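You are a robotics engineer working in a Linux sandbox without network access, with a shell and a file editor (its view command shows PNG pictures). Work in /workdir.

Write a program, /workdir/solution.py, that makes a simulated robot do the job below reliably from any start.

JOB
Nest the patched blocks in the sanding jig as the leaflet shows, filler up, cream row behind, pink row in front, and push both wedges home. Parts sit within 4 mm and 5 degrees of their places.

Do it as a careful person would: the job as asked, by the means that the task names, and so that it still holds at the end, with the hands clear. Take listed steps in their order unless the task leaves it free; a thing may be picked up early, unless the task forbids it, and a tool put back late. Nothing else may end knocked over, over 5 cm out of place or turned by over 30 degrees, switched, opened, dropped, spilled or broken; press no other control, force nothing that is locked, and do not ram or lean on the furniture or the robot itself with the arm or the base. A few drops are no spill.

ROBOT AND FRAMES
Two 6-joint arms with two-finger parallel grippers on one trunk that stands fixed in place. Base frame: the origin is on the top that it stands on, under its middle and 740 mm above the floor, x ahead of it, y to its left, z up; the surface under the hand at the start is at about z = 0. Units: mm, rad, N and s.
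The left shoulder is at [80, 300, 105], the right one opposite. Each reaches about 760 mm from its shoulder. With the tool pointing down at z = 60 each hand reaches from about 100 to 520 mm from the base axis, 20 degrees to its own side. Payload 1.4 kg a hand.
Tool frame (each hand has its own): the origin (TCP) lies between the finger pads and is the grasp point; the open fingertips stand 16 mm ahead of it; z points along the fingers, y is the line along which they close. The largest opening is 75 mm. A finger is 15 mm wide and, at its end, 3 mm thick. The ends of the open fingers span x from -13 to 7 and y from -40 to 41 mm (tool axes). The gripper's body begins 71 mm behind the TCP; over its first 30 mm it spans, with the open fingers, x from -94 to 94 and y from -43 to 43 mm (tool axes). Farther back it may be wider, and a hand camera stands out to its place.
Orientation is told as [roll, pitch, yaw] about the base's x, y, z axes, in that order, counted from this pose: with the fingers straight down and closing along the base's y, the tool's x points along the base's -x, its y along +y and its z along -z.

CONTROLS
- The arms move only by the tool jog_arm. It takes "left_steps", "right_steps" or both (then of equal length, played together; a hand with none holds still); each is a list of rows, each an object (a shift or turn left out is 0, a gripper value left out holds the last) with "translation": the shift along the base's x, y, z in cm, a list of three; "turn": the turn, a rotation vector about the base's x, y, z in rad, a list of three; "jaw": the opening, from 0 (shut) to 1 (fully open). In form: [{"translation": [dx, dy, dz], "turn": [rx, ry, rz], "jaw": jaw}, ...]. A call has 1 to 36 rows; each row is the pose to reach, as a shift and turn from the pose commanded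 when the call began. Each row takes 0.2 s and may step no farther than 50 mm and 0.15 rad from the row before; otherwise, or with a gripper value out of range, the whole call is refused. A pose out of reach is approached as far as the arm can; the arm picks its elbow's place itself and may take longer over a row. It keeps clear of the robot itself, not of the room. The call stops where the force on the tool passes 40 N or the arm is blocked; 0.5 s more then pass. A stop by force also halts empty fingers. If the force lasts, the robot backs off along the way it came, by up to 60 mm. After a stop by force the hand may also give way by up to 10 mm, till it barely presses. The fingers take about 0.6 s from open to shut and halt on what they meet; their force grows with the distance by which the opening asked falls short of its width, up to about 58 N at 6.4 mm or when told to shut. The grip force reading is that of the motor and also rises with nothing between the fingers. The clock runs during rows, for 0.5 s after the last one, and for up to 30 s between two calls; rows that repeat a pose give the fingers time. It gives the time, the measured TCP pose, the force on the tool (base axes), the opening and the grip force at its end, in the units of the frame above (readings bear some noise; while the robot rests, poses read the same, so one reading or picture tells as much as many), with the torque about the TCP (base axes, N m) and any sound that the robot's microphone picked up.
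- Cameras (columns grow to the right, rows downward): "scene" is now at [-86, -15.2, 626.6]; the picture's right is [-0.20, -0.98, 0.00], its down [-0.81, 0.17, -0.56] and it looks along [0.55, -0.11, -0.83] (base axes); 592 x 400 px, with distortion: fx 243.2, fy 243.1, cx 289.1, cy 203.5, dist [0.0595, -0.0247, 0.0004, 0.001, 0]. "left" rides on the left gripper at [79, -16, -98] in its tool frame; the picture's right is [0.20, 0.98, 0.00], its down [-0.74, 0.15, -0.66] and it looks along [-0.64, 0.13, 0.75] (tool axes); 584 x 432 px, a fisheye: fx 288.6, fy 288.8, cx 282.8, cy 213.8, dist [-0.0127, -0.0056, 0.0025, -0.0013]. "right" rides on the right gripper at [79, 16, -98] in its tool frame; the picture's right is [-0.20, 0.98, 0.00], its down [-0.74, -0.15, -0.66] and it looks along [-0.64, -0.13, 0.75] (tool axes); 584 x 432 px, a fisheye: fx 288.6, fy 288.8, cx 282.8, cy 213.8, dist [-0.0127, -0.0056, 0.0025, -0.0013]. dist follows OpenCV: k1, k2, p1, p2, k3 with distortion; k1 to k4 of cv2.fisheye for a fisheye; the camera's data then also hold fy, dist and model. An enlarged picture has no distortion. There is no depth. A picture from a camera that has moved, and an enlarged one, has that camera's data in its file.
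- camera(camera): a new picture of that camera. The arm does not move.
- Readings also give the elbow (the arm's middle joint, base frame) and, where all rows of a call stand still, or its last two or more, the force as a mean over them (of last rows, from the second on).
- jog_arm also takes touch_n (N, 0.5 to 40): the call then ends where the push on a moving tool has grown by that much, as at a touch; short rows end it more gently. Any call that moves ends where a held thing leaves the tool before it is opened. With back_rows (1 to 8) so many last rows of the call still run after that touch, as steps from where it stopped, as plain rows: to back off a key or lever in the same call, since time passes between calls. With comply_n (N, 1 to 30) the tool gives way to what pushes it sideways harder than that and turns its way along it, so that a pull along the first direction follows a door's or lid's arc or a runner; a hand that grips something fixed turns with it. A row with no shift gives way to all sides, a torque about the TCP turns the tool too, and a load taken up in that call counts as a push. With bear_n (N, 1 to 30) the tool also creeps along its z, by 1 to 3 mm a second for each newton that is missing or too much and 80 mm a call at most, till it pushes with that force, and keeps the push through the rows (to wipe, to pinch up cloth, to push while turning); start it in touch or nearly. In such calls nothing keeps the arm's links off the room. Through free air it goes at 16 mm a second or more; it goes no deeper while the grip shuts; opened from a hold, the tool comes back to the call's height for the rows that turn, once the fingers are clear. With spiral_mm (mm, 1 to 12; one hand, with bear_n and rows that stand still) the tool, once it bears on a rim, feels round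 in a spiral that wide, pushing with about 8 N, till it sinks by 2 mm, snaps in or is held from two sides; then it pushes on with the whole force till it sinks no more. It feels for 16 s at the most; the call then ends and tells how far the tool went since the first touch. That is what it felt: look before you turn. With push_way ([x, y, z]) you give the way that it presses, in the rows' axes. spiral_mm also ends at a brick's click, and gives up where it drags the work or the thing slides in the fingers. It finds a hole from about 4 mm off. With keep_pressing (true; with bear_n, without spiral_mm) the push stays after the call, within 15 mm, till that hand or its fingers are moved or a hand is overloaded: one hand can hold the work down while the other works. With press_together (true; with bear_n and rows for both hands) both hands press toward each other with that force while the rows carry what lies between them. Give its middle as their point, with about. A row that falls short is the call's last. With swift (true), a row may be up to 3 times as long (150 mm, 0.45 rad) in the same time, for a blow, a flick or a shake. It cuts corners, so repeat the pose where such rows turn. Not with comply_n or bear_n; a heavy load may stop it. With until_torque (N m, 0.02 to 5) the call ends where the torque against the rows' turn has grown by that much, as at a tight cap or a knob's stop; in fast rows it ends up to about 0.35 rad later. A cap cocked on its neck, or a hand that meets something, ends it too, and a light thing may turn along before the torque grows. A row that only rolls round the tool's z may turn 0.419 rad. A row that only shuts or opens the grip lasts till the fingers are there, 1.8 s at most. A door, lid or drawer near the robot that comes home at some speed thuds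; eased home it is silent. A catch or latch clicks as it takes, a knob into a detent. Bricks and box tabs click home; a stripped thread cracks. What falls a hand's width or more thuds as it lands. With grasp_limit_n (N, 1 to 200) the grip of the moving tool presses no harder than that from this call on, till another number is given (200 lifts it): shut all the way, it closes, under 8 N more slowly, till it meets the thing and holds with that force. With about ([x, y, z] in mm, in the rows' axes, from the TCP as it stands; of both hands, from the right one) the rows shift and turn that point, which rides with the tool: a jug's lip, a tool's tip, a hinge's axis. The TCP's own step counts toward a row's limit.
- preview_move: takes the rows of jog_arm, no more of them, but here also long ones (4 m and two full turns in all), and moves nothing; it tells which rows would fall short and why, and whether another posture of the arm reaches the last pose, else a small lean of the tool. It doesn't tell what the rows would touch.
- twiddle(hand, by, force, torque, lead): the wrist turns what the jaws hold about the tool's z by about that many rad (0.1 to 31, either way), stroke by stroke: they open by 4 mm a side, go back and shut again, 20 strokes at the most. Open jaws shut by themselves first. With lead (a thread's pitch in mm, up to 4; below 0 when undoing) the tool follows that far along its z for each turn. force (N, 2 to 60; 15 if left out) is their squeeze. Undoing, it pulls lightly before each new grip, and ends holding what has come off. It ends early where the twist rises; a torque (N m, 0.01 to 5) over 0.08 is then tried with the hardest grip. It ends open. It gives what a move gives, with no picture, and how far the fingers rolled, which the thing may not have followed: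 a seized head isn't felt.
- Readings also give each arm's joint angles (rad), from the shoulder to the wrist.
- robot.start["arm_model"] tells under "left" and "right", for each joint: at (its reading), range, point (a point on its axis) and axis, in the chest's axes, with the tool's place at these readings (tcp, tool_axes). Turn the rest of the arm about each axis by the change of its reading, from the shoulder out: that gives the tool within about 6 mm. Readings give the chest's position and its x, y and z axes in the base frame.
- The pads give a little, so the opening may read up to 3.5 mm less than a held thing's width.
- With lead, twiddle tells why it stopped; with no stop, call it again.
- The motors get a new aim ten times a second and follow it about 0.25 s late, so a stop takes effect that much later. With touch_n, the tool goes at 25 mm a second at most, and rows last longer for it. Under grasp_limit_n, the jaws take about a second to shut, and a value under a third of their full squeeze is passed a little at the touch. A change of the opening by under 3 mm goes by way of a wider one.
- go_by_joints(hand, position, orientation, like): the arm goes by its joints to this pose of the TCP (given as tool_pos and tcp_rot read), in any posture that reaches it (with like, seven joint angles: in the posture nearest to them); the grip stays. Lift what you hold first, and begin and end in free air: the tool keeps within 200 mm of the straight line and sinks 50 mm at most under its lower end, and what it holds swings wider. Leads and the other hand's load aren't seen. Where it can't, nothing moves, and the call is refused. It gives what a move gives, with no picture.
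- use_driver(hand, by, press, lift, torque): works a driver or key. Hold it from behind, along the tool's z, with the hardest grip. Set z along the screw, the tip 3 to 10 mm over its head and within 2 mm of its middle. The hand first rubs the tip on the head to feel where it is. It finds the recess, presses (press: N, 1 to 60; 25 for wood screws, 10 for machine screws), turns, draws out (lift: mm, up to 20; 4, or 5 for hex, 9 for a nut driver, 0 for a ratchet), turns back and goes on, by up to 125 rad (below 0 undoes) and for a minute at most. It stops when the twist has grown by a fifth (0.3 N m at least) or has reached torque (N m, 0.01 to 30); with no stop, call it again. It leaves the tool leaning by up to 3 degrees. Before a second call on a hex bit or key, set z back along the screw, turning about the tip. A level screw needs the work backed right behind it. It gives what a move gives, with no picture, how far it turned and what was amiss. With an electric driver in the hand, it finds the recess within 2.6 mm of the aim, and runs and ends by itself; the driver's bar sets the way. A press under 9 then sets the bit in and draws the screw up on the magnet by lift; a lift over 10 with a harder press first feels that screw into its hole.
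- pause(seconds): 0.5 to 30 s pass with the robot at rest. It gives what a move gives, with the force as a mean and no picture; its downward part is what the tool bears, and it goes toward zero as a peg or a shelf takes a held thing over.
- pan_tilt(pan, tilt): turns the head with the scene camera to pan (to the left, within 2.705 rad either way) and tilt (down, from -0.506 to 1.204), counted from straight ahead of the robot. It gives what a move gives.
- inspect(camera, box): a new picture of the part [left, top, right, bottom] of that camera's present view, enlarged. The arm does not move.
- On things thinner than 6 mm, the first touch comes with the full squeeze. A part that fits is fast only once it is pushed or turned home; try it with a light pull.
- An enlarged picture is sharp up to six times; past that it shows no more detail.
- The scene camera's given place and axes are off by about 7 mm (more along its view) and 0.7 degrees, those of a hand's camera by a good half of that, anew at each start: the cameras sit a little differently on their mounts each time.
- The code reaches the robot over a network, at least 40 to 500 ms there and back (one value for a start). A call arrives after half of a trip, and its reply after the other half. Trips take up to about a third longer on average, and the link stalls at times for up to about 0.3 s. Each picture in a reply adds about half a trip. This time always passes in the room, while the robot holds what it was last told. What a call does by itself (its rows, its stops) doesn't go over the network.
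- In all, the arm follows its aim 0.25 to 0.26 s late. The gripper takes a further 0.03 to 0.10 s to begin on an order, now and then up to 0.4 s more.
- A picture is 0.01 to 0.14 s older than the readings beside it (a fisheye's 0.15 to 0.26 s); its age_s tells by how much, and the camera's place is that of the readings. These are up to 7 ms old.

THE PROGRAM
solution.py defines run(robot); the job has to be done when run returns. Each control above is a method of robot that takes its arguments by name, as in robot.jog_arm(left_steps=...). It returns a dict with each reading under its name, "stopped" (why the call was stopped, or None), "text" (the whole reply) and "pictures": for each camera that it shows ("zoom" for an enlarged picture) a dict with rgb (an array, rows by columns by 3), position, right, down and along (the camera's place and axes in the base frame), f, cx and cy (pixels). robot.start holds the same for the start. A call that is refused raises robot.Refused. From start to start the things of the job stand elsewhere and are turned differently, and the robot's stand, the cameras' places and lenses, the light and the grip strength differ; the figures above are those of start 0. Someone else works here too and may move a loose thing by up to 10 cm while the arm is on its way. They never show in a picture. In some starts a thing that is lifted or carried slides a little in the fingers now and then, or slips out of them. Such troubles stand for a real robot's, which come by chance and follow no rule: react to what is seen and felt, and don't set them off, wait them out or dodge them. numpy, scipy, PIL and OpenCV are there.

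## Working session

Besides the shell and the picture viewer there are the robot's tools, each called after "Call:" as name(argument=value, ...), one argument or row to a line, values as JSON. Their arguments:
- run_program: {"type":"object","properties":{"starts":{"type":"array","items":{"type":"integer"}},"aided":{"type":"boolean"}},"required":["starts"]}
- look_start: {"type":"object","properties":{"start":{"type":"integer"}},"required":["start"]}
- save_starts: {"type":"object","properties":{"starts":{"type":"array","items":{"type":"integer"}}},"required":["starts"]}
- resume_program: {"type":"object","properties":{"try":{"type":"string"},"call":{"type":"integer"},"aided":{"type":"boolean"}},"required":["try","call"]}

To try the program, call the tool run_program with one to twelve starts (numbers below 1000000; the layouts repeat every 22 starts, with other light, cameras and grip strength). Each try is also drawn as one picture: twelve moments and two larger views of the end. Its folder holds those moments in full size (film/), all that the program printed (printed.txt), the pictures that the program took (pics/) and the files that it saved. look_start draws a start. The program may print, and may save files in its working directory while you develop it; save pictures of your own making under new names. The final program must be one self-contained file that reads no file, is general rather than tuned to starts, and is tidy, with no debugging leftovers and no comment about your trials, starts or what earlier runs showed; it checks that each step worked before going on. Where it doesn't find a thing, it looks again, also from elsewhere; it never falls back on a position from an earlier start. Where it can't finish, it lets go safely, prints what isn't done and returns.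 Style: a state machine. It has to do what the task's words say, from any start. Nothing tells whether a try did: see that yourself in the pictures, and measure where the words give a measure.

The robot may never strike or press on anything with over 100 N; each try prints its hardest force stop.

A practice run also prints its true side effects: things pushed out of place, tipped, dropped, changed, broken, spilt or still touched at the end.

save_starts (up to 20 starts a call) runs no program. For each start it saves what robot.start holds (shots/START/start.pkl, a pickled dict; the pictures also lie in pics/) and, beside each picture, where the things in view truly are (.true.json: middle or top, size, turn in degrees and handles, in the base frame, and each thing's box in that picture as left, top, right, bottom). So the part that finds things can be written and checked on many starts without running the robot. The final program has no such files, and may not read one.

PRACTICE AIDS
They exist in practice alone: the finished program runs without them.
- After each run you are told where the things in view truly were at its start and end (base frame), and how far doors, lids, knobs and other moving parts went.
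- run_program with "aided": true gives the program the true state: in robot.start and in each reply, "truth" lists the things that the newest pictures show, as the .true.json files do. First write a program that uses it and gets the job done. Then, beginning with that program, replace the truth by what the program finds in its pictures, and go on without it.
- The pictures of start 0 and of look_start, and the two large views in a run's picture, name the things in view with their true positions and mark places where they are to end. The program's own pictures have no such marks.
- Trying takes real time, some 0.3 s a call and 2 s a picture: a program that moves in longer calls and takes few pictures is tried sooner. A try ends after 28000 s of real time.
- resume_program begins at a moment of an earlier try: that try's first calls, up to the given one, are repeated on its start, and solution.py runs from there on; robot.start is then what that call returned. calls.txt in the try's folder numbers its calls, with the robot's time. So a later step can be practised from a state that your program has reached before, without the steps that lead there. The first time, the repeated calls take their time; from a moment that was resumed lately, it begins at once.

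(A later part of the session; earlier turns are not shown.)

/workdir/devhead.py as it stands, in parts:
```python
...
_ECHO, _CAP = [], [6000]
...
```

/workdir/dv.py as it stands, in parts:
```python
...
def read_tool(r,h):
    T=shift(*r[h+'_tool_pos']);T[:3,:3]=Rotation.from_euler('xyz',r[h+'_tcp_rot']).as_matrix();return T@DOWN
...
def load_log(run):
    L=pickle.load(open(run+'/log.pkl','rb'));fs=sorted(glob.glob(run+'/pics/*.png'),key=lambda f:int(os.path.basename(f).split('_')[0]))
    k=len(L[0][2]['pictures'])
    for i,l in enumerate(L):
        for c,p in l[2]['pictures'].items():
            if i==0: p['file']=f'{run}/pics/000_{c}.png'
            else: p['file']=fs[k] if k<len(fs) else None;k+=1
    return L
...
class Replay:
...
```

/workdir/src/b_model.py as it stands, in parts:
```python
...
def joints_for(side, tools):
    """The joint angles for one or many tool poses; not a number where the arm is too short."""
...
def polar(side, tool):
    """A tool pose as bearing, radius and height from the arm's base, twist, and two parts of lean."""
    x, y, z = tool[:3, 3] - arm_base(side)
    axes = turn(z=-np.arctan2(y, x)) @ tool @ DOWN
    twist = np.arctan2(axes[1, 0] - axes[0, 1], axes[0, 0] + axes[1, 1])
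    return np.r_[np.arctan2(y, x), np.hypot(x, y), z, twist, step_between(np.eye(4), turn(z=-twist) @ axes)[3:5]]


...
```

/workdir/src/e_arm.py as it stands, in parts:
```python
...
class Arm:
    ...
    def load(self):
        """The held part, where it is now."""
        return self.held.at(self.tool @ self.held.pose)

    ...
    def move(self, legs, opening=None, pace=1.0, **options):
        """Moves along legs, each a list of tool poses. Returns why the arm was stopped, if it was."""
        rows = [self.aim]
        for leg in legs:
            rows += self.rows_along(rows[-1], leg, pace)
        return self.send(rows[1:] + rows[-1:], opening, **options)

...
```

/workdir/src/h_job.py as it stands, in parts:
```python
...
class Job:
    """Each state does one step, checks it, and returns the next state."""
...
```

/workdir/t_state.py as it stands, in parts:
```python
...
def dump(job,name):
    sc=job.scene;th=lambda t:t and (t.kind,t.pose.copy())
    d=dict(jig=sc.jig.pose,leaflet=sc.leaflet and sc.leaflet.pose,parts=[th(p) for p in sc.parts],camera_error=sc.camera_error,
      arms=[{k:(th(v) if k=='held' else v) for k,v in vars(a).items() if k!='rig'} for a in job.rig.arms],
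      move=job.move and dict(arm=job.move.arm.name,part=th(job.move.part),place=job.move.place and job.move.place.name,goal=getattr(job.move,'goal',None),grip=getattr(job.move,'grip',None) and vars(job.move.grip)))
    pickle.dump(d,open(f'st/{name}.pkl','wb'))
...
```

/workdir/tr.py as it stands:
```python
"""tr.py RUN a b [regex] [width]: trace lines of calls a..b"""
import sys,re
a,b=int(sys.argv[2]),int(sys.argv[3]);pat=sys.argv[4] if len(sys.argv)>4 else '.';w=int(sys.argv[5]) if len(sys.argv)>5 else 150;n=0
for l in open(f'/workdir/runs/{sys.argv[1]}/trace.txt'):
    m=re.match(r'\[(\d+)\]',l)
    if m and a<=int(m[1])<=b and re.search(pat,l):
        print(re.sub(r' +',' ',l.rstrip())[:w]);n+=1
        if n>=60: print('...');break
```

```bash
cd /workdir && python3 tr.py 020_start16 231 295 "send|locate|TROUBLE" 200; cat t_show.py; cat t_plan.py
```

```text
[232] send left 36 0 {} None [-1.52 -1.1 -1.17 -0.27 0.51 0.27] [-7.9, -0.9, -0.4] 0.50
[233] send left 7 0 {} None [-0.84 0.56 1.54 -0.15 0.53 0.37] [-3.2, 0.1, 1.2] 0.50
[234] locate left 0.00 0.00 [0. 0. 0. 0. 0. 0.] exp [1.03 1.04 0.88] left [1.58 1.51 1.35 0.3 0.35 0.31]
[234] locate left 0.99 79.20 [-0.42 -0.54 0.41 -0.11 -0.1 0.03] exp [1.03 1.04 0.88] left [0.84 0.9 0.78 0.27 0.23 0.27]
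[235] send left 11 None {'touch_n': 12.0} None [ 1.09 0.58 1.66 -0.44 -0.03 0.33] [2.3, 0.2, 1.3] 0.50
[236] send left 15 None {'touch_n': 12.0} stopped in row 4 (left hand): the force on the tool changed [ 50.83 -82.44 39.51 -1.31 -7.28 -0.29] [-6.5, -0.6, -0.1] 0.50
[237] send left 9 None {} None [ 0.58 -0.52 -1.88 0.03 0.36 0.12] [8.8, 1.7, -0.7] 0.50
[238] send left 36 0.50 {} None [ 0.02 1.77 1.99 -0.46 -0.24 -0.78] [-0.3, 1.4, 1.6] 0.50
[239] send left 5 0.50 {} None [ 0.36 0.1 1.24 -0.34 -0.32 -0.72] [-1.8, 2.2, 1.9] 0.50
[248] TROUBLE the pink block didn't follow the fingers
[249] send left 36 0 {} None [-1.88 2.54 0.81 0.3 0.65 0.68] [-6.8, -1.2, -0.6] 0.50
[250] send left 7 0 {} None [-0.63 1.35 0.89 0.32 0.77 0.54] [-4.8, -0.6, 0.9] 0.50
[251] locate left 0.00 0.00 [ 0. 0. 0. 0. -0. 0.] exp [1. 1.01 0.74] left [1.54 1.46 1.23 0.3 0.33 0.31]
[251] locate left 0.98 79.19 [-0.52 -0.21 0.1 -0.11 -0.03 0.07] exp [1. 1.01 0.74] left [0.83 0.91 0.78 0.27 0.23 0.27]
[252] send left 11 None {'touch_n': 12.0} None [ 1.59 0.65 3.99 0.32 -0.58 0.48] [3.8, 1.2, -0.1] 0.50
[253] send left 15 None {'touch_n': 12.0} stopped in row 3 (left hand): the force on the tool changed [ 51.8 -86.44 19.62 0.06 -3.68 0.28] [-3.8, -0.4, 0.4] 0.50
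[254] send left 9 None {} None [ 1.12 0.11 -2.73 -0.04 0.2 0. ] [-0.7, -0.1, -1.6] 0.50
[255] send left 36 0.50 {} None [ 0.63 1.39 0.73 -0.58 -0.19 -0.47] [-2.0, 4.2, 1.8] 0.50
[256] send left 6 0.50 {} None [-0.1 0.46 0.79 -0.22 -0.52 -0.51] [-1.8, 2.8, 1.5] 0.50
[265] TROUBLE the pink block didn't follow the fingers
[266] send left 36 0 {} None [ 0.16 -0.18 1.49 0.42 -0. -0.73] [-7.6, -0.6, 1.0] 0.50
[267] locate left 0.00 0.00 [ 0. 0. 0. 0. -0. 0.] exp [0.99 0.95 0.68] left [1.5 1.44 1.15 0.3 0.32 0.3 ]
[267] locate left 0.94 103.20 [-0.6 -0.18 0.08 -0.01 -0.02 0.03] exp [0.99 0.95 0.68] left [0.87 0.86 0.87 0.26 0.25 0.27]
[268] send left 11 None {'touch_n': 12.0} None [ 3.95 1.55 15.18 0.55 -2.58 -0.22] [-1.8, -1.0, 4.0] 0.30
[269] send left 15 None {'touch_n': 12.0} stopped in row 6 (left hand): the force on the tool changed [ 61.42 -57.11 74.41 1.58 -14.25 -1.7 ] [-5.8, -1.4, 0.4] 0.60
[270] send left 9 None {} None [ 0.09 0.63 -4.97 -0.25 0.74 0.19] [2.9, 0.8, -1.5] 0.60
[271] send left 34 0.60 {} None [ 0.74 2.38 -3.51 -0.3 0.56 0.1 ] [-2.3, 2.8, 1.6] 0.60
[281] send left 36 0 {} None [-0.69 0.52 -1.98 -0.05 1.53 0.12] [-3.8, -0.5, 1.0] 0.60
[282] locate left 0.00 0.00 [ 0. -0. 0. 0. -0. -0.] exp [0.95 0.97 0.66] left [1.5 1.42 1.1 0.3 0.31 0.3 ]
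[282] locate left 0.96 144.70 [-0.91 -1.18 -0.14 -0.01 0.02 0. ] exp [0.95 0.97 0.66] left [0.7 0.6 0.71 0.25 0.24 0.21]
[283] send left 11 None {'touch_n': 12.0} None [ 5.09 4.17 12.56 -0.14 -2.17 0.79] [-1.9, 0.0, 3.1] 0.50
[284] send left 15 None {'touch_n': 12.0} None [ 8.45 3.4 12.35 -0.8 -3.51 0.62] [3.8, -0.4, 1.6] 0.40
[285] send left 10 None {} None [ 0.05 2.37 -5.32 -0.14 0.71 0.39] [0.4, 0.0, -1.1] 0.60
[286] send left 32 0.60 {} None [ 0.63 1.42 -3.18 -0.1 0.22 0.56] [-1.6, 2.4, 1.1] 0.60
"""t_show.py run call,call,... [scale] -> v/a.png"""
from dv import *
L=load_log('runs/'+sys.argv[1]);ims=[]
for k in sys.argv[2].split(','):
    for c,p in L[int(k)][2]['pictures'].items():
        im=(255*(np.array(Image.open(p['file']).convert('RGB'))/255.)**0.8).astype('u1');cv2.putText(im,k,(5,20),0,0.6,(255,255,0),2);ims.append(im)
mont(ims,int(sys.argv[3]) if len(sys.argv)>3 else 2)
"""dry planning on stored layouts"""
from dv import *
for n in sys.argv[1:]:
    job=layout(n);sc=job.scene;devhead._ECHO.clear()
    out=[];t0=time.time();cur={a:parked_tool(a.side) for a in job.rig.arms};worst=0
    for it in range(60):
        t1=time.time();job.place=(job.places_left()+[None])[0]
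        try: s=job.choose()
        except Trouble as e:
            p=[p for p in sc.spare() if p.kind==job.place.kind];out.append('!!%s%s'%(job.place.kind,[xyw(sc.on_jig(q)).round().tolist() for q in p]))
            if not p: break
            p[0].pose=sc.jig.pose@job.place.pose;continue
        worst=max(worst,time.time()-t1)
        if s==job.review:break
        m=job.move;a=m.arm
        if s==job.push:
            out.append('push'+a.name[0]);m.part.pose=sc.jig.pose@job.place.pose;job.pushed.add(job.place);continue
        if s==job.slide:
            T=m.tools();d=T[2][:3,3]-T[1][:3,3];R=lambda p:np.linalg.norm(p[:3,3]-arm_base(a.side))
            out.append('%s%s(%d>%d,len%d,lean%d,z%d)'%(m.top,m.part.kind[0],R(m.part.pose),R(m.expected),np.linalg.norm(d),np.degrees(np.arccos(-T[1][2,2])),apply(T[1],FINGERS[1].corners)[:,2].min()));m.part.pose=m.expected;continue
        ok=route(a,cur[a],m.way_in()[0],max(50,m.opening),job.planner.obstacles(a))
        cur={b:parked_tool(b.side) for b in job.rig.arms};cur[a]=above(a,m.goal@m.grip.pose,38)
        out.append(('' if m.place else 'S')+m.part.kind[0]+a.name[0].upper()+str(int(round(np.degrees(polar(a.side,m.goal@m.grip.pose)[5]))))+('' if ok else '!!route')+('' if m.opening>m.grip.width+12 else '~%d'%(m.opening-m.grip.width)))
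        m.part.pose=m.goal if not m.place or m.place.push else sc.jig.pose@m.place.pose
    print(n,round(time.time()-t0),round(worst),' '.join(out),flush=True)
```

```bash
cd /workdir && python3 t_show.py 021_start60 251,269,287,305 2 && python3 - <<'E'
from dv import *
for run,cs in (('021_start60',[250,252,253,254,268,270,271,286,288,289,304,306,307,323,324,325]),('020_start16',[233,235,236,268,269,283,284])):
    L=load_log('runs/'+run)
    for k in cs:
        r=L[k][2];t=read_tool(r,'left');print(k,np.array(r['left_joint angles']),'ik',joints_for(1,t),polar(1,t)[:3],r['left_wrist_force'],r['left_torque'])
        if k in(253,289): print(r['text'][:700])
E
```

```text
250 [-0.09  1.29  0.    0.69 -0.07  1.11 -1.71] ik [-0.09  1.29  0.69 -0.07  1.11 -1.71] [  0.04 754.61  66.1 ] [0.0, 0.5, 1.0] [0.02, 0.02, 0.05]
252 [-0.09  1.51  0.    0.45 -0.07  1.1  -1.71] ik [-0.09  1.51  0.44 -0.07  1.1  -1.71] [  0.04 766.26  17.4 ] [3.4, 0.2, 0.2] [-0.1, 0.35, -0.06]
253 [-0.1   1.44  0.    0.57 -0.21  1.08 -1.7 ] ik [-0.1   1.44  0.57 -0.21  1.08 -1.69] [  0.05 765.98  38.4 ] [-0.6, -0.6, -0.4] [-0.01, -0.06, -0.07]
t: 593.8
left_tool_pos: [825.1, 336.8, 38.4]
left_tcp_rot: [1.368, 0.012, -1.979]
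left_wrist_force: [-0.6, -0.6, -0.4]
left_torque: [-0.01, -0.06, -0.07]
left_opening: 0.1
left_grasp_force: 44.0
left_joint angles: [-0.101, 1.443, 0.0, 0.569, -0.211, 1.077, -1.695]
left_elbow: [339.4, 325.3, 139.4]
right_tool_pos: [-187.8, -521.6, 124.7]
right_tcp_rot: [-0.009, -0.126, -2.379]
right_wrist_force: [0.5, 0.2, -0.4]
right_torque: [-0.01, -0.02, -0.02]
right_opening: 50.0
right_grasp_force: 0.1
right_joint angles: [-2.405, 0.283, 0.0, 1.489, 1.243, 1.576, -0.026]
right_elbow: [-6.5, -361.6, 359.4]
left joints allow a turn about the tool's z of: [0.349, -0.524]
chest position: [0.2, 0.1, 105.0]
che
254 [-0.1   1.37  0.    0.53 -0.09  1.08 -1.7 ] ik [-0.1   1.37  0.53 -0.09  1.08 -1.7 ] [  0.05 766.57  80.9 ] [4.8, 1.6, -1.3] [0.01, 0.01, 0.0]
268 [-0.09  1.3   0.    0.66 -0.04  1.12 -1.72] ik [-0.09  1.3   0.66 -0.04  1.12 -1.72] [  0.04 754.67  62.4 ] [-4.9, -1.4, 1.0] [-0.01, 0.05, 0.0]
270 [-0.09  1.55  0.    0.35  0.02  1.11 -1.72] ik [-0.09  1.55  0.35  0.02  1.11 -1.72] [  0.04 766.22  12.5 ] [1.7, 0.3, 0.9] [-0.08, 0.15, -0.01]
271 [-0.1   1.45  0.    0.53 -0.18  1.09 -1.7 ] ik [-0.1   1.45  0.53 -0.18  1.09 -1.7 ] [  0.05 768.08  45.6 ] [-7.3, -0.4, 1.0] [-0.03, -0.04, -0.03]
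286 [-0.03  1.3   0.    0.67 -0.08  1.59 -1.58] ik [-0.03  1.3   0.67 -0.08  1.59 -1.58] [  0.1  751.95  59.4 ] [-3.9, 0.0, 1.2] [-0.05, 0.03, -0.02]
288 [-0.04  1.51  0.    0.42 -0.1   1.59 -1.58] ik [-0.04  1.51  0.42 -0.1   1.59 -1.59] [  0.1  766.16  24.7 ] [-0.4, -0.7, 3.7] [-0.02, 0.01, 0.03]
289 [-0.06  1.34  0.    0.76 -0.42  1.56 -1.6 ] ik [-0.06  1.34  0.76 -0.41  1.56 -1.6 ] [  0.12 759.    65.  ] [-6.2, -1.5, 0.2] [-0.01, -0.1, 0.01]
t: 674.5
left_tool_pos: [813.7, 389.5, 65.0]
left_tcp_rot: [1.452, 0.028, -1.524]
left_wrist_force: [-6.2, -1.5, 0.2]
left_torque: [-0.01, -0.1, 0.01]
left_opening: 0.1
left_grasp_force: 43.8
left_joint angles: [-0.063, 1.34, 0.0, 0.764, -0.417, 1.559, -1.6]
left_elbow: [336.4, 318.0, 164.7]
right_tool_pos: [-187.8, -521.6, 124.7]
right_tcp_rot: [-0.009, -0.126, -2.379]
right_wrist_force: [0.1, -0.4, 0.6]
right_torque: [0.0, -0.03, 0.01]
right_opening: 50.0
right_grasp_force: 0.0
right_joint angles: [-2.405, 0.283, 0.0, 1.489, 1.243, 1.578, -0.026]
right_elbow: [-6.5, -361.6, 359.4]
left joints allow a turn about the tool's z of: [0.349, -3.665]
chest position: [0.2, 0.1, 105.0]
chest axes: 
304 [-0.06  1.31  0.    0.65 -0.06  1.97  1.66] ik [-0.06  1.31  0.65 -0.06  1.97  1.66] [  0.1  757.36  62.3 ] [-4.9, 0.4, 0.4] [0.05, 0.05, -0.04]
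306 [-0.06  1.55  0.    0.36 -0.08  1.98  1.67] ik [-0.06  1.55  0.36 -0.08  1.97  1.67] [  0.09 771.86  24.6 ] [4.8, 0.7, 1.8] [0.08, -0.01, -0.02]
307 [-0.09  1.35  0.    0.74 -0.39  1.94  1.69] ik [-0.09  1.35  0.74 -0.4   1.94  1.69] [  0.11 763.65  68.3 ] [-8.6, -0.9, 2.4] [0.04, -0.07, -0.02]
323 [-0.07  1.56  0.    0.33 -0.03  1.98  1.68] ik [-0.07  1.55  0.34 -0.03  1.98  1.68] [  0.1  770.77  22.8 ] [2.9, -0.6, 1.8] [0.03, 0.0, -0.01]
324 [-0.09  1.38  0.    0.66 -0.34  1.97  1.7 ] ik [-0.08  1.38  0.66 -0.34  1.97  1.7 ] [  0.12 767.95  68.3 ] [-7.0, -1.3, 2.9] [-0.05, 0.1, -0.03]
325 [-0.09  1.33  0.    0.62 -0.19  1.97  1.7 ] ik [-0.08  1.33  0.62 -0.19  1.97  1.7 ] [  0.12 767.42  94.5 ] [0.4, -0.2, -2.4] [-0.01, -0.02, 0.01]
233 [-0.08  1.28  0.    0.69 -0.06  1.13 -1.71] ik [-0.08  1.28  0.68 -0.06  1.13 -1.71] [  0.04 754.04  65.4 ] [-3.2, 0.1, 1.2] [0.01, 0.04, 0.04]
235 [-0.09  1.52  0.    0.41 -0.03  1.12 -1.71] ik [-0.09  1.52  0.41 -0.03  1.12 -1.71] [  0.04 766.08  13.  ] [2.3, 0.2, 1.3] [-0.11, 0.21, -0.02]
236 [-0.1   1.42  0.    0.6  -0.26  1.08 -1.68] ik [-0.1   1.42  0.6  -0.25  1.08 -1.68] [  0.05 766.57  51.4 ] [-6.5, -0.6, -0.1] [-0.04, -0.06, 0.0]
268 [-0.19  1.57  0.    0.32 -0.06  1.44  1.52] ik [-0.19  1.58  0.3  -0.05  1.44  1.52] [  0.1  763.42  25.7 ] [-1.8, -1.0, 4.0] [0.03, -0.04, 0.04]
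269 [-0.22  1.34  0.    0.74 -0.47  1.38  1.54] ik [-0.22  1.34  0.74 -0.46  1.37  1.54] [  0.12 752.04  85.5 ] [-5.8, -1.4, 0.4] [0.03, -0.01, -0.05]
283 [-0.09  1.39  0.    0.51  0.15  1.96  1.76] ik [-0.09  1.39  0.5   0.16  1.96  1.76] [  0.12 752.08  26.4 ] [-1.9, 0.0, 3.1] [0.02, 0.02, 0.05]
284 [-0.06  0.89  0.    1.54 -0.39  1.98  1.78] ik [-0.06  0.88  1.54 -0.39  1.98  1.79] [  0.1  652.84  25.8 ] [3.8, -0.4, 1.6] [-0.02, -0.07, -0.01]
```

View /workdir/v/a.png

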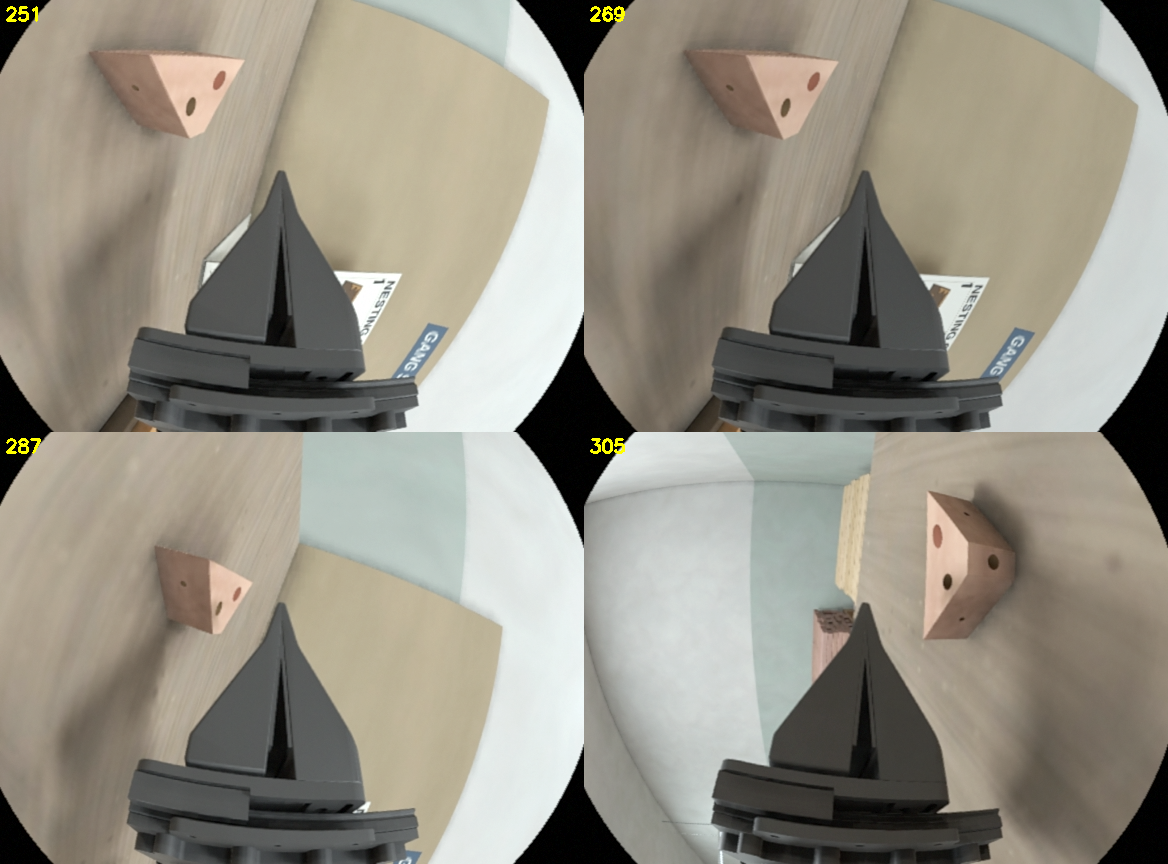

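```bash
cd /workdir && python3 - <<'E'
from dv import *
L=load_log('runs/021_start60');print(L[289][2]['stopped'])
E
for s in 30 34 35; do echo == $s; n=$(grep -E "TROUBLE.*go in" runs/021_start$s/trace.txt | sed -E 's/^\[([0-9]+)\].*/\1/'); python3 tr.py 021_start$s $((n-62)) $((n+35)) "PLAN|TROUBLE|SEAT|ends" 170 | head -48; done
```

```text
stopped in row 5 (left hand): the force on the tool changed by as much as was asked; the commanded pose now lies on the row's line, as far along as the tool got
== 30
[29] PLAN middle bar approach left bar [-275.6 -3.08 86.47] [-47.5 0. -90. ] 36 [ -0.76 204.79 24. -0.87 0. -0. ] [ -0.35 401.63 42. 1.93 -0. 0. ]
[43] ends 0.96 241.60 [ 0.17 -0.18 0.73 -3.19 0.01 0.04]
[48] ends 0.96 245.20 [ 0.18 -1.07 0.78 -3.04 -0.09 -0.2 ]
[48] SEAT 1 0 [ 1.05 -0.83 6.1 -3.4 -0.36 -0.14]
[52] ends 0.93 225.50 [-0.2 8.95 1.54 -2.64 -0.11 -0.17]
[57] ends 0.97 234.40 [-0.12 -5.42 0.29 -4.09 -0.26 -0.72]
[57] SEAT 2 0 [ 1.05 -5.12 6.12 -4.22 -0.61 -0.98]
[61] ends 0.89 234.70 [ 0.18 0.13 1.23 -2.38 -0. 0.03]
[66] ends 0.99 233.10 [ 0.11 0.03 0.2 -2.93 0.1 0.06]
[66] SEAT 3 0 [ 0.04 1.25 5.83 -3.19 0.04 -0.31]
[70] ends 0.90 232.80 [ 0.14 0.11 1.05 -2.33 -0.06 0.05]
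[75] ends 0.98 226.80 [ 0.11 0.01 0.03 -2.77 0.09 0.03]
[75] SEAT 4 0 [ 1.44 0.84 5.69 -3.21 -0.38 -0.14]
[79] ends 0.92 229.20 [ 0.12 0.1 1.04 -2.18 -0.07 0.03]
[84] ends 0.98 221.10 [ 0.09 0. 0. -2.71 0.07 0.05]
[84] SEAT 5 0 [ 0.7 0.97 5.79 -3.21 0.12 -0.3 ]
[85] TROUBLE the middle bar doesn't go in
[86] PLAN None carry left bar [-276.06 -3.05 86.35] [-280. -35. 90.] 36 [ -0.76 204.44 24. -0.87 0. -0. ] [ -0.87 225.17 24. -0.69 0. -0. ]
[94] PLAN middle bar approach left bar [-212.88 -18.34 85.55] [-47.5 0. -90. ] 36 [ -0.63 263.21 24.38 -1. -0. 0.09] [ -0.35 401.26 42.38 1.93 -0. 0.09]
[106] ends 0.96 262.70 [-0.07 0.43 1.97 -2.52 -0.04 0.21]
[111] ends 0.97 252.00 [-0.08 -0.54 1.43 -1.32 0.3 0.99]
[111] SEAT 1 0 [0.08 0.59 0.31 0.63 0.39 0.68]
[114] PLAN cream block 1 from the left approach left cream [-154.44 400.19 -108.86] [-18. 124.65 90. ] 51.80 [ 0.77 371.78 38.95 0.48 -0. -0.09] [ -0.02 405.52 56.95 -1.5
== 34
[239] SEAT 1 0 [-0.71 -1. 1.82 -0.2 0.18 0.16]
[242] PLAN pink block 4 from the left approach left pink [-278.86 -293.91 -102.39] [-74. -24.85 -90. ] 51.80 [ -1.29 551.02 39.31 -0.5 0. -0.52] [ -0.64 442.04 57.31 -0.9
[254] SEAT 1 0 [-0.58 1.26 2.97 -0. 0.54 0.23]
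[257] PLAN front bar approach left bar [-282.29 16.93 89.68] [-113. 0. 90.] 36 [ -0.99 268.19 24.45 -0.6 0. -0.09] [ -0.65 398.73 42.45 -0.93 0. -0.09]
[268] ends 0.94 199.70 [ 0.14 -8.13 -0.55 2.66 -0.03 0.78]
[273] ends 0.92 189.20 [0.2 0.58 0.49 0.4 0.11 0.02]
[273] SEAT 1 0 [-1.57 0.71 6.87 2.1 -0.2 -1.32]
[277] ends 0.92 197.40 [ 0.14 0.16 1.14 0.33 -0.07 0.02]
[282] ends 0.99 186.60 [0.46 8.52 0.31 0.62 0.31 0.22]
[282] SEAT 2 0 [ 0. 6.02 6.4 2.06 -0.54 0.09]
[286] ends 0.90 169.90 [ 2.67 0.74 -9.4 3.15 -0.16 0.06]
[290] ends 0.93 163.00 [ 0.11 -0.32 0.36 1.59 0.02 -0.01]
[295] ends 0.91 195.20 [ 0.25 0.06 1.11 -0.15 0.13 0.01]
[295] SEAT 4 0 [-0.1 -6.1 6.39 -2.55 -0.15 -0.1 ]
[299] ends 0.93 190.30 [0.26 0.06 1.82 0.32 0. 0. ]
[300] TROUBLE the front bar doesn't go in
[301] PLAN None carry left bar [-282.98 17.05 89.4 ] [-245. 35. 90.] 36 [ -0.99 267.7 24.45 -0.6 0. -0.09] [ -0.84 277. 24.45 -0.74 0. -0.09]
[308] PLAN front bar approach right bar [-245.89 35.17 89.78] [-113. 0. 90.] 36 [ 1.13 428.5 24.98 0.43 -0. -0.26] [ 0.84 472.53 42.98 0.73 -0. -0.26]
[322] ends 0.87 174.40 [ 0.11 -0.02 0.92 0.53 -0.06 0.01]
[327] ends 0.89 164.60 [ 0.13 0.75 0.71 -0.8 0.03 -0.01]
[327] SEAT 1 0 [ 0.71 1.66 6.52 -1.97 -0.6 1.56]
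[331] ends 0.97 163.00 [ 2.55 -8.55 -1.27 -0.64 -0.53 -0.82]
== 35
[261] PLAN pink block 4 from the left approach right pink [ -73.65 -270.03 84.7 ] [-74. -24.85 -90. ] 51.80 [ -0.32 375.14 38.88 1.8 0. 0.09] [ 0.35 376.92 56.88 -1.91 0.
[275] SEAT 1 0 [-1.29 0.6 1. -0.03 0.96 0.07]
[278] PLAN front bar approach right bar [-239.87 24.97 87.55] [-113. 0. 90.] 36 [ 0.75 256.38 24.45 0.79 -0. -0.09] [ 0.44 349.12 42.45 1.13 -0. -0.09]
[289] ends 0.92 182.50 [ 0.82 -2.85 -1.4 -1.04 0.15 0.75]
[294] ends 0.94 194.90 [ 0.14 -0.04 0.64 0.76 0.03 -0.01]
[294] SEAT 1 0 [ 0.13 4.6 6.66 1.97 -0.76 -1.28]
[298] ends 0.94 187.00 [ 0.11 -0.02 0.53 -0.05 -0.04 0.02]
[302] ends 0.90 159.70 [ 0.11 -1.28 -0.81 -1.56 -0.07 -0.17]
[307] ends 0.92 168.00 [ 0.04 0. -0.05 1.19 -0.02 -0.01]
[307] SEAT 3 0 [ 0.25 4.09 7.12 1.74 -0.93 -0.47]
[311] ends 0.90 163.90 [ 0.05 -0.01 0.3 0.13 -0.1 0.02]
[316] ends 0.99 179.30 [-0.02 1.89 -0.45 -1.45 -0.05 0.01]
[316] SEAT 4 0 [-0.06 21.49 7.87 2.77 -0.32 0.36]
[320] ends 0.96 164.80 [ 0.04 0.2 0.09 -0.57 -0.1 0.02]
[321] TROUBLE the front bar doesn't go in
[322] PLAN None carry right bar [-240.59 24.38 87.59] [-245. -70. 90.] 36 [ 0.75 255.45 24.45 0.79 -0. -0.09] [ 0.41 200.03 24.45 1.17 -0. -0.09]
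[329] PLAN front bar approach right bar [-243.85 -70.26 90.28] [-113. 0. 90.] 36 [ 0.4 200.61 24.78 1.18 -0. -0.17] [ 0.44 348.69 42.78 1.14 -0. -0.17]
[340] ends 0.99 195.90 [ 0.09 0.77 0.51 -0.35 0. 0.03]
[345] ends 0.98 196.30 [ 0.14 -0.08 0.45 0.11 0.12 -0.01]
[345] SEAT 1 0 [ 0.39 -0.54 1.31 -0.79 -0.05 0.03]
[348] PLAN front bar push right bar [-113.34 -1.26 90.17] [ 0.47 330.39 41. 1.1 -0. 0. ] [ 0.45 345.95 41. 1.13 -0. 0. ] [-113.34 -1.26 90.17]
```

```bash
cd /workdir && python3 tr.py 021_start30 29 58 "send|held|ends|SEAT|locate" 190; python3 t_show.py 021_start30 41,42,43,46,47,48 3
```

```text
[29] locate right 0.97 875.50 [ 2.58 -2.88 -0.85 -0.12 1.97 -2.29] exp [12.41 11.42 6.33] left [0.24 0.23 0.25 0.04 0.07 0.03]
[30] send right 31 50 {} None [ 0.81 -0.35 0.53 0.02 -0.31 0.03] [-1.4, -0.2, -0.4] 49.90
[31] send left 36 50 {} None [-0.4 0.92 0.79 -0.09 0.41 0.35] [0.3, 0.4, 1.8] 50.20
[32] send left 3 50 {} None [-0.71 0.78 0.63 -0.03 0.46 0.24] [0.2, 0.7, 0.8] 50.20
[33] locate left 0.98 590.54 [-0.97 0.15 0.38 -0.16 0.03 0.08] exp [1.95 2.26 0.98] left [0.23 0.42 0.46 0.08 0.09 0.07]
[34] send left 5 36 {} None [-0.72 -0.76 0.25 -0.1 0.18 0.09] [0.2, -0.4, 1.4] 35.60
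[35] send left 5 None {'touch_n': 12.0} None [-1.12 0.35 0.81 -0.1 0.18 0.21] [0.4, -0.2, 1.1] 35.60
[36] send left 3 0 {'grasp_limit_n': 40.0} None [-0.72 0.55 0.71 -0.1 0.18 0.09] [0.3, 0.6, -0.4] 19.40
[37] send left 7 None {} None [ 0.46 -1.09 -0.61 -0.22 0.02 0.08] [0.1, 0.6, -2.3] 19.40
[38] held 0.98 [-8.58 -0.93 0.65 0.19 -2.51 0.23] [-9.06 -0.13 1.36 0.01 -2.41 0.3 ]
[39] send left 36 None {} None [-0.45 1.82 -0.13 0.51 -0.19 -0.37] [-2.8, 0.3, -1.7] 19.40
[40] send left 4 None {} None [-0.68 -0.22 -0.09 0.31 0.01 -0.52] [-3.0, 1.3, -2.4] 19.40
[41] held 0.98 [-0.07 0.25 0.69 0.11 -0.06 0.31] [-9.13 0.12 2.04 0.12 -2.47 0.61]
[41] locate left 0.99 440.91 [-0.61 -0.26 -1.1 -0.01 -0.04 -0.2 ] exp [1.42 1.74 1.12] left [0.41 0.41 0.27 0.1 0.12 0.07]
[43] ends 0.96 241.60 [ 0.17 -0.18 0.73 -3.19 0.01 0.04]
[44] send left 2 None {} None [-0.11 -0.7 1.02 -0.12 -0.02 -0.21] [-3.5, 0.8, -2.0] 19.40
[45] send left 12 None {'touch_n': 12.0} None [ 1.9 -1.12 4.52 -0.97 -0.23 -0.31] [3.4, 1.8, 8.9] 19.40
[46] held 1.00 [-0.2 0.18 1.1 0.03 -0.76 -0.06] [-9.12 0.13 2.42 0.18 -0.04 0.51]
[46] locate left 0.98 385.45 [ 0.35 1.5 0.43 -0.24 -0.06 0.21] exp [1.16 1.21 0.8 ] left [0.32 0.34 0.24 0.1 0.1 0.07]
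[48] ends 0.96 245.20 [ 0.18 -1.07 0.78 -3.04 -0.09 -0.2 ]
[48] SEAT 1 0 [ 1.05 -0.83 6.1 -3.4 -0.36 -0.14]
[49] send left 7 None {} None [-0.21 -0.4 -1.39 0.18 0.28 0.06] [-0.6, 1.4, -2.7] 19.40
[50] held 1.00 [-0.7 0.31 1.27 0.02 -2.88 -0.26] [-8.74 0.27 2.92 0.26 0.13 0.45]
[50] locate left 0.99 427.52 [ 0.15 0.39 -0.86 0.13 0.04 0.05] exp [1.06 1.08 0.72] left [0.39 0.41 0.29 0.1 0.11 0.08]
[52] ends 0.93 225.50 [-0.2 8.95 1.54 -2.64 -0.11 -0.17]
[53] send left 3 None {} None [-0.23 -0.76 -0.35 -0.23 -0.19 -0.05] [-3.9, 1.2, -2.0] 19.40
[54] send left 12 None {'touch_n': 12.0} None [ 1.54 -0.39 4.77 -0.68 -0.46 -0.28] [2.9, 2.7, 9.4] 19.40
[55] held 1.00 [-0.12 -0.46 1.2 -0.16 -0.68 0.02] [-17.81 -0.06 2.59 0.19 2.08 0.64]
[55] locate left 0.98 373.20 [ 0.51 1.06 0.58 -0.08 -0.03 0.1 ] exp [1.02 1.04 0.7 ] left [0.29 0.33 0.23 0.1 0.09 0.08]
[57] ends 0.97 234.40 [-0.12 -5.42 0.29 -4.09 -0.26 -0.72]
[57] SEAT 2 0 [ 1.05 -5.12 6.12 -4.22 -0.61 -0.98]
[58] send left 7 None {} None [-1.2 -0.5 -2.36 0.12 0.05 -0.05] [0.1, -0.1, -2.5] 19.40
```

View /workdir/v/a.png

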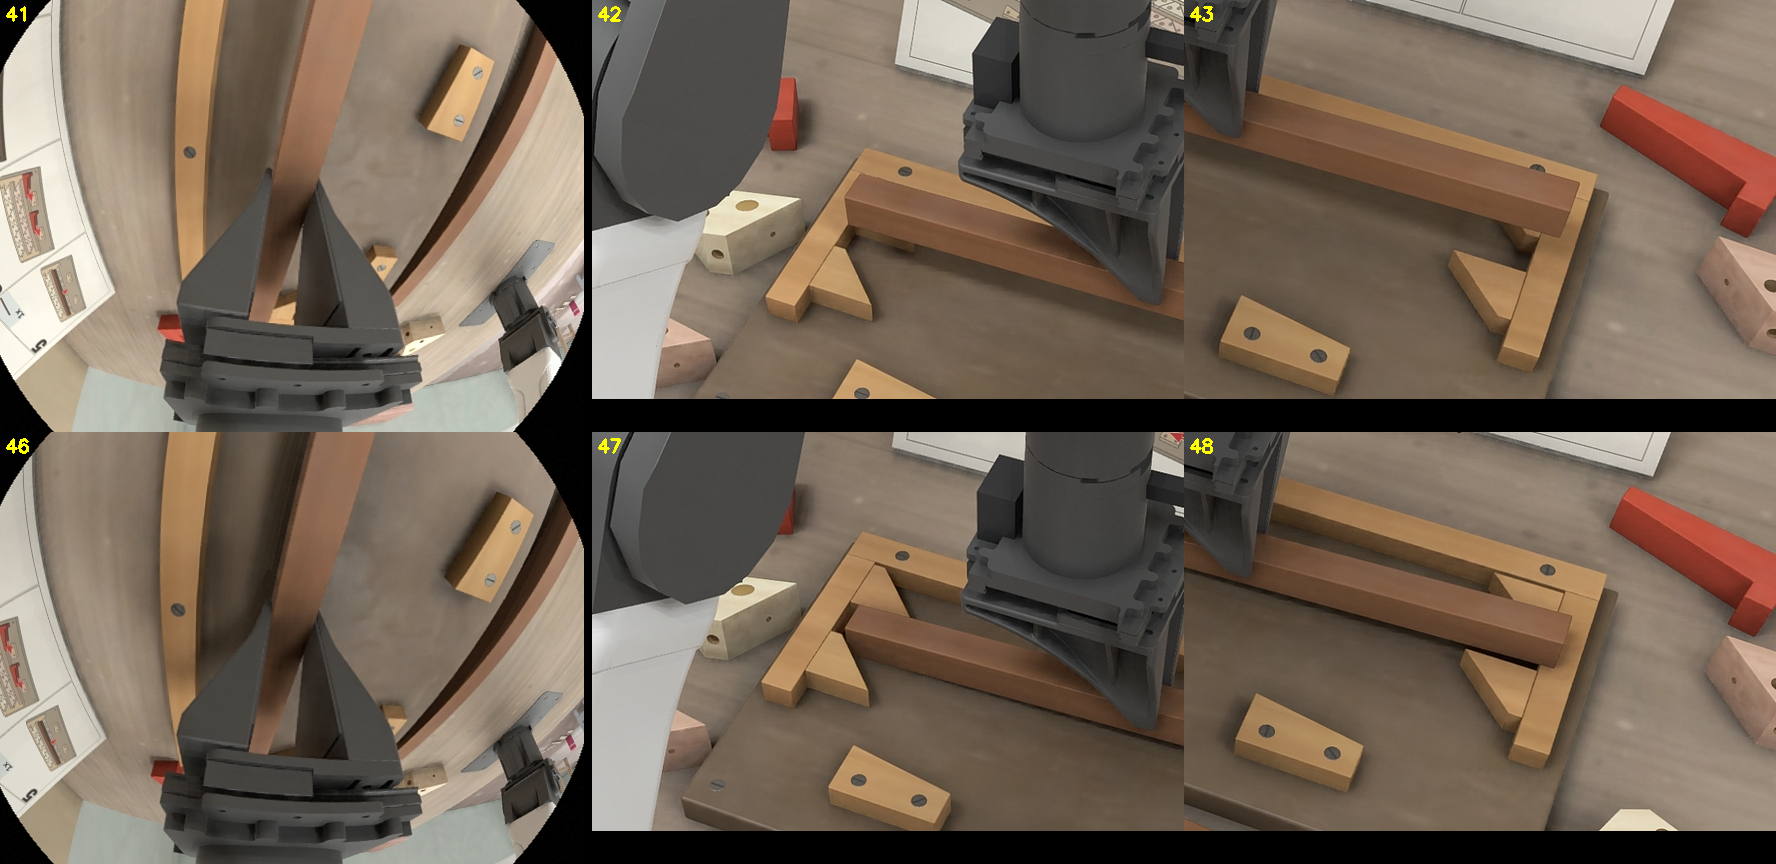

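```bash
cd /workdir && cat t_ends.py; mkdir -p ends; cat > t_endsdump.py <<'E'
"""t_endsdump.py RUN stop: dumps what look_at_ends sees"""
from dv import *
import f_scene
run=sys.argv[1];r=Replay('runs/'+run,int(sys.argv[2]));devhead._ECHO[:]=[]
out=[];old=f_scene.refit
def spy(views,thing,others,*a,**k):
    res=old(views,thing,others,*a,**k)
    if sys._getframe(1).f_code.co_name=='look_at_ends':
        out.append(dict(call=r.k,files=[r.L[r.k-1][2]['pictures']['zoom'],r.L[r.k][2]['pictures']['zoom']],poses=[v.pose for v in views],masks=[np.packbits(v.masked) for v in views],
            bar=thing.pose,fit=res[0].pose,others=[(t.kind,t.pose) for t in others],tool=job.move.arm.tool))
    return res
f_scene.refit=spy
job=Job(r)
try: job.run()
except End: pass
pickle.dump(out,open(f'ends/{run}.pkl','wb'));print(run,r.k,len(out))
E
grep -c ends runs/021*/trace.txt; for s in 20 21 25 26 30 33 34 35 54 59 60 63; do echo -n "$s: "; grep " ends " runs/021_start$s/trace.txt | sed -E 's/^\[([0-9]+)\].*/\1/' | tr '\n' ' '; echo; done
```

```text
"""t_ends.py run stop calls -> overlays of the held bar in head close-ups"""
from dv import *
import f_scene
devhead._ECHO.clear()
ims=[];want=[int(k) for k in sys.argv[3].split(',')]
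R=Replay('runs/'+sys.argv[1],stop=int(sys.argv[2]));job=Job(R)
orig=Scene.look_at_ends;cu=Scene.close_up;last=[]
def close_up(s,*a): v=cu(s,*a);last.append(v);return v
def ends(s,arm):
    orig(s,arm)
    if R.k in want:
        for v in last[-2:]: ims.append(draw(v,[arm.load],s.things()))
Scene.close_up=close_up;Scene.look_at_ends=ends
try: job.run()
except End: pass
mont(ims,2)
runs/021_start20/trace.txt:4
runs/021_start21/trace.txt:7
runs/021_start25/trace.txt:5
runs/021_start26/trace.txt:4
runs/021_start30/trace.txt:18
runs/021_start33/trace.txt:4
runs/021_start34/trace.txt:21
runs/021_start35/trace.txt:12
runs/021_start54/trace.txt:4
runs/021_start59/trace.txt:4
runs/021_start60/trace.txt:2
runs/021_start63/trace.txt:5
20: 45 50 282 287 
21: 46 51 340 345 349 354 359 
25: 47 52 317 322 327 
26: 39 44 270 275 
30: 43 48 52 57 61 66 70 75 79 84 106 111 337 342 346 351 355 360 
33: 40 45 270 275 
34: 47 51 56 268 273 277 282 286 290 295 299 322 327 331 336 340 345 349 354 358 363 
35: 46 51 289 294 298 302 307 311 316 320 340 345 
54: 56 61 342 347 
59: 312 317 602 607 
60: 348 353 
63: 212 217 539 544 549 
```

```bash
cd /workdir && rm -rf /tmp/s21 && cp -r old/src_021 /tmp/s21 && (printf '%s\n' "021_start34 364" "021_start35 346" "021_start30 361" "021_start21 360" "021_start25 328" "021_start20 51" "021_start26 45" "021_start33 46" "021_start54 62" | SRC=/tmp/s21 xargs -P 2 -L 1 python3 t_endsdump.py > ends/log.txt 2>&1 &) ; for s in 21 25 54 63 60; do echo == $s; grep -E "TROUBLE" runs/021_start$s/trace.txt | grep -E "free way|reach|get over" | sed -E 's/^\[([0-9]+)\].*/\1/' | while read n; do python3 tr.py 021_start$s $((n-12)) $((n)) "PLAN|TROUBLE|STATE|send" 210 | tail -12; echo; done; done
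```

```text
== 21
[310] PLAN front bar approach right bar [-239.13 -21.53 89.46] [-113. 0. 90.] 36 [ 1.13 383.49 24.78 0.43 -0. -0.17] [ 0.91 468.34 42.78 0.66 0. -0.17]
[310] STATE approach
[311] send right 36 50 {} None [ 1.07 1.6 -1.41 -0.59 0.22 0.2 ] [1.7, 1.6, 1.8] 49.30
[312] send right 3 50 {} None [ 1.41 1.83 -0.07 -0.37 0.16 0.19] [-0.8, 0.5, 0.7] 49.30
[313] STATE grasp
[314] send right 5 36 {} None [ 0.91 2.47 -0.18 -0.34 0.19 0.17] [0.0, -0.6, 0.2] 36.40
[315] send right 5 None {'touch_n': 12.0} None [ 0.31 2.52 -0.07 -0.34 0.08 0.25] [-0.4, -0.6, 0.6] 36.40
[316] send right 3 0 {'grasp_limit_n': 40.0} None [ 0.31 2.22 -0.87 -0.34 0.19 0.29] [0.6, 1.5, 1.4] 19.40
[317] send right 9 None {} None [ 0.87 2.53 -3.99 -0.45 0.2 0.17] [0.4, 0.6, -2.7] 19.40
[318] STATE carry
[318] TROUBLE the right arm has no free way
[318] STATE recover

== 25
[367] STATE choose
[367] PLAN None approach left wedge [ 44.46 271.78 -132.09] [-315. -35. 180.] 54 [ -0.01 444.92 26.45 0.85 0. -0.09] [ -1.32 288.88 26.45 1.32 0. -0.09]
[367] STATE approach
[368] send left 12 54 {} None [-1.69 -0.65 -2.64 0.02 0.2 -0.3 ] [2.4, 0.9, 0.3] 54.70
[369] STATE grasp
[370] send left 5 54 {} None [-0.03 0.08 0.66 0.01 -0.26 -0.41] [-0.5, 0.7, -0.3] 54.70
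[371] send left 5 None {'touch_n': 12.0} None [-0.04 0.13 -0.14 0.05 -0.13 -0.34] [0.3, 0.0, 0.2] 54.70
[372] send left 3 0 {'grasp_limit_n': 40.0} None [-0.14 0.63 -1.24 -0.03 -0.3 -0.08] [2.1, -0.8, -0.5] 37.40
[373] send left 9 None {} None [-0.32 -0.49 -4.94 -0.03 -0.22 -0.19] [0.4, 0.1, -1.8] 37.40
[374] STATE carry
[374] TROUBLE the left arm has no free way
[374] STATE recover

== 54
[22] send left 30 75.00 {} None [-1.11 0.44 0.72 -0.18 0.22 -0.2 ] [0.2, 0.1, 1.2] 75.20
[24] send left 30 50 {} None [ 0.56 0.13 0.63 -0.17 0.1 -0.12] [0.5, -1.0, -0.8] 50.20
[25] send right 28 75.00 {} None [-1.45 -0.07 0.05 0.17 0.27 -0.26] [1.0, 1.4, 1.4] 74.50
[27] send right 10 75.00 {} None [-0.81 -0.12 1.01 -0.05 0.15 -0.24] [-1.3, 1.0, 1.3] 74.50
[29] send right 16 75.00 {} None [-0.3 -0.87 -0.57 -0.18 0.42 0.14] [1.6, 1.4, 1.3] 74.50
[30] STATE search
[30] STATE choose
[30] PLAN middle bar approach right bar [-387.9 79.4 94.23] [-47.5 -0. 90. ] 36 [ 1.44 291.31 24.46 0.21 0. -0.09] [ 0.51 433.08 42.45 1.07 -0. -0.09]
[30] STATE approach
[31] send right 22 50 {} None [ 0.08 -0.73 8.77 -0.01 -0.24 -0.61] [0.5, -0.5, 1.2] 49.80
[31] TROUBLE the right arm doesn't reach
[31] STATE recover

[82] STATE verify
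[83] STATE choose
[83] PLAN cream block 2 from the left approach right cream [-250.5 266.47 -46.42] [-18. 75.35 -90. ] 51.80 [ 1.21 505.79 39.55 1.13 -0. -0.35] [ 0.6 494.34 57.55 0.97 -0. -0.35]
[83] STATE approach
[84] send left 34 49.20 {} None [-1.51 0.35 -0.33 -0.16 0.23 0.14] [1.7, -2.5, -1.7] 49.20
[85] send right 36 51.80 {} None [ 1.65 -0.3 0.34 0.18 -0.12 0.07] [-2.7, -3.7, -1.8] 51.50
[86] send right 7 51.80 {} None [ 0.85 1.81 -0.09 0.32 -0.26 0.28] [-1.5, -4.0, -1.2] 51.50
[88] send right 2 None {} None [ 0.06 -0.79 -2.47 -0.69 -0.01 0.5 ] [2.6, 5.1, 0.7] 51.50
[90] send right 2 None {} None [ 1.91 3.18 -1.2 0.48 -0.32 0.56] [-2.0, -4.5, -1.4] 51.50
[92] send right 2 None {} None [-0.31 -0.94 -3.21 -0.61 0.16 0.46] [1.6, 4.1, 1.4] 51.50
[92] TROUBLE the hand doesn't get over the cream block
[92] STATE recover

== 63
[459] send right 3 48.80 {} None [-2.42 0.09 -0.36 0.52 0.19 0.65] [2.1, 2.4, 0.5] 49.10
[460] send right 5 None {} None [-0.23 0.76 0.7 0.15 -0.24 0.46] [-2.1, -1.7, -1.4] 49.10
[460] STATE verify
[461] STATE choose
[461] PLAN None approach right pink [-244.06 416.24 94.74] [-210. 350. 120.] 51.80 [ 1.6 368.25 30.49 0.86 0. -0.79] [ 1.39 355.89 30.49 1.5 0. -0.79]
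[461] STATE approach
[462] send right 36 51.80 {} None [ 0.31 -1.16 -0.79 -0.24 -0.51 0.15] [1.0, 2.3, 1.4] 51.70
[463] send right 6 51.80 {} None [ 0.89 -0.96 0.84 -0.11 -0.6 0.2 ] [-1.1, -0.7, 0.4] 51.70
[464] STATE grasp
[465] send right 3 51.80 {} None [ 0.26 -1.76 4.32 -0.11 -0.45 0.21] [-1.1, -0.6, 0.9] 51.70
[465] TROUBLE the right arm doesn't reach
[465] STATE recover

== 60
[370] STATE release
[371] send left 3 48.80 {} None [-0.79 1.22 -0.89 -0.16 -0.27 -0.73] [2.8, -2.9, 1.2] 49.20
[372] send left 5 None {} None [-1. 0.93 -4.2 -0.31 -0.43 -0.59] [-1.0, -1.2, -0.2] 49.20
[372] STATE verify
[373] STATE choose
[373] PLAN cream block 2 from the left approach left cream [-315.66 -243.63 -149.8 ] [-18. 75.35 -90. ] 51.80 [ -1.2 212.17 38.88 -2.2 0. 0.52] [ -0.35 549.82 56.88 -2. 0. 0.52]
[373] STATE approach
[374] send left 25 51.80 {} None [ 0.37 0.09 -0.39 -0.65 -0.17 -0.44] [0.8, 0.7, 2.1] 52.40
[375] STATE grasp
[376] send left 5 51.80 {} None [ 0.35 -0.17 6.61 -0.75 -0.15 -0.49] [0.2, 0.4, 1.1] 52.40
[376] TROUBLE the left arm doesn't reach
[376] STATE recover
```

```bash
cd /workdir && python3 tr.py 021_start54 84 92 "locate|track|send" 200; python3 - <<'E'
from dv import *
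for run,k in (('021_start54',31),('021_start63',465),('021_start60',376)):
    L=pickle.load(open(f'runs/{run}/log.pkl','rb'));t=L[k][2]['text'];print(run,[l for l in t.splitlines() if 'reach' in l])
E
```

```text
[84] send left 34 49.20 {} None [-1.51 0.35 -0.33 -0.16 0.23 0.14] [1.7, -2.5, -1.7] 49.20
[85] send right 36 51.80 {} None [ 1.65 -0.3 0.34 0.18 -0.12 0.07] [-2.7, -3.7, -1.8] 51.50
[86] send right 7 51.80 {} None [ 0.85 1.81 -0.09 0.32 -0.26 0.28] [-1.5, -4.0, -1.2] 51.50
[87] locate right 0.97 192.87 [ 0.41 -2.13 -0.58 -0.11 -0.12 -0.01] exp [1.51 1.37 1.36] left [0.55 0.36 0.36 0.13 0.18 0.09]
[87] track cream [-250.61 266.65 -46.52] [-0.11 0.19 -0.1 ] 0.98 79.30
[88] send right 2 None {} None [ 0.06 -0.79 -2.47 -0.69 -0.01 0.5 ] [2.6, 5.1, 0.7] 51.50
[89] locate right 0.89 180.29 [ 1.35 0.04 0.07 -0.05 -0.12 -0.17] exp [1.14 1.11 0.8 ] left [0.6 0.38 0.26 0.12 0.18 0.09]
[89] track cream [-250.56 266.7 -46.76] [ 0.06 0.05 -0.24] 0.98 89.80
[90] send right 2 None {} None [ 1.91 3.18 -1.2 0.48 -0.32 0.56] [-2.0, -4.5, -1.4] 51.50
[91] locate right 0.93 184.38 [-0.79 -2.94 -2.88 -0.4 0.2 -0.1 ] exp [1.07 1.05 0.73] left [0.57 0.38 0.27 0.14 0.18 0.08]
[91] track cream [-250.88 267.12 -46.62] [-0.32 0.41 0.14] 0.99 79.30
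[92] send right 2 None {} None [-0.31 -0.94 -3.21 -0.61 0.16 0.46] [1.6, 4.1, 1.4] 51.50
021_start54 ["right hand out of reach, approached as far as the arm can: row 21 (row 21: the arm would meet the robot's body; short by 8.0 mm and 0.0 rad)"]
021_start63 ["right hand out of reach, approached as far as the arm can: row 2 (row 2: the arm would meet the robot's body; short by 4.0 mm and 0.0 rad)"]
021_start60 ["left hand out of reach, approached as far as the arm can: row 3 (row 3: the arm would meet the robot's body; short by 3.0 mm and 0.0 rad)"]
```

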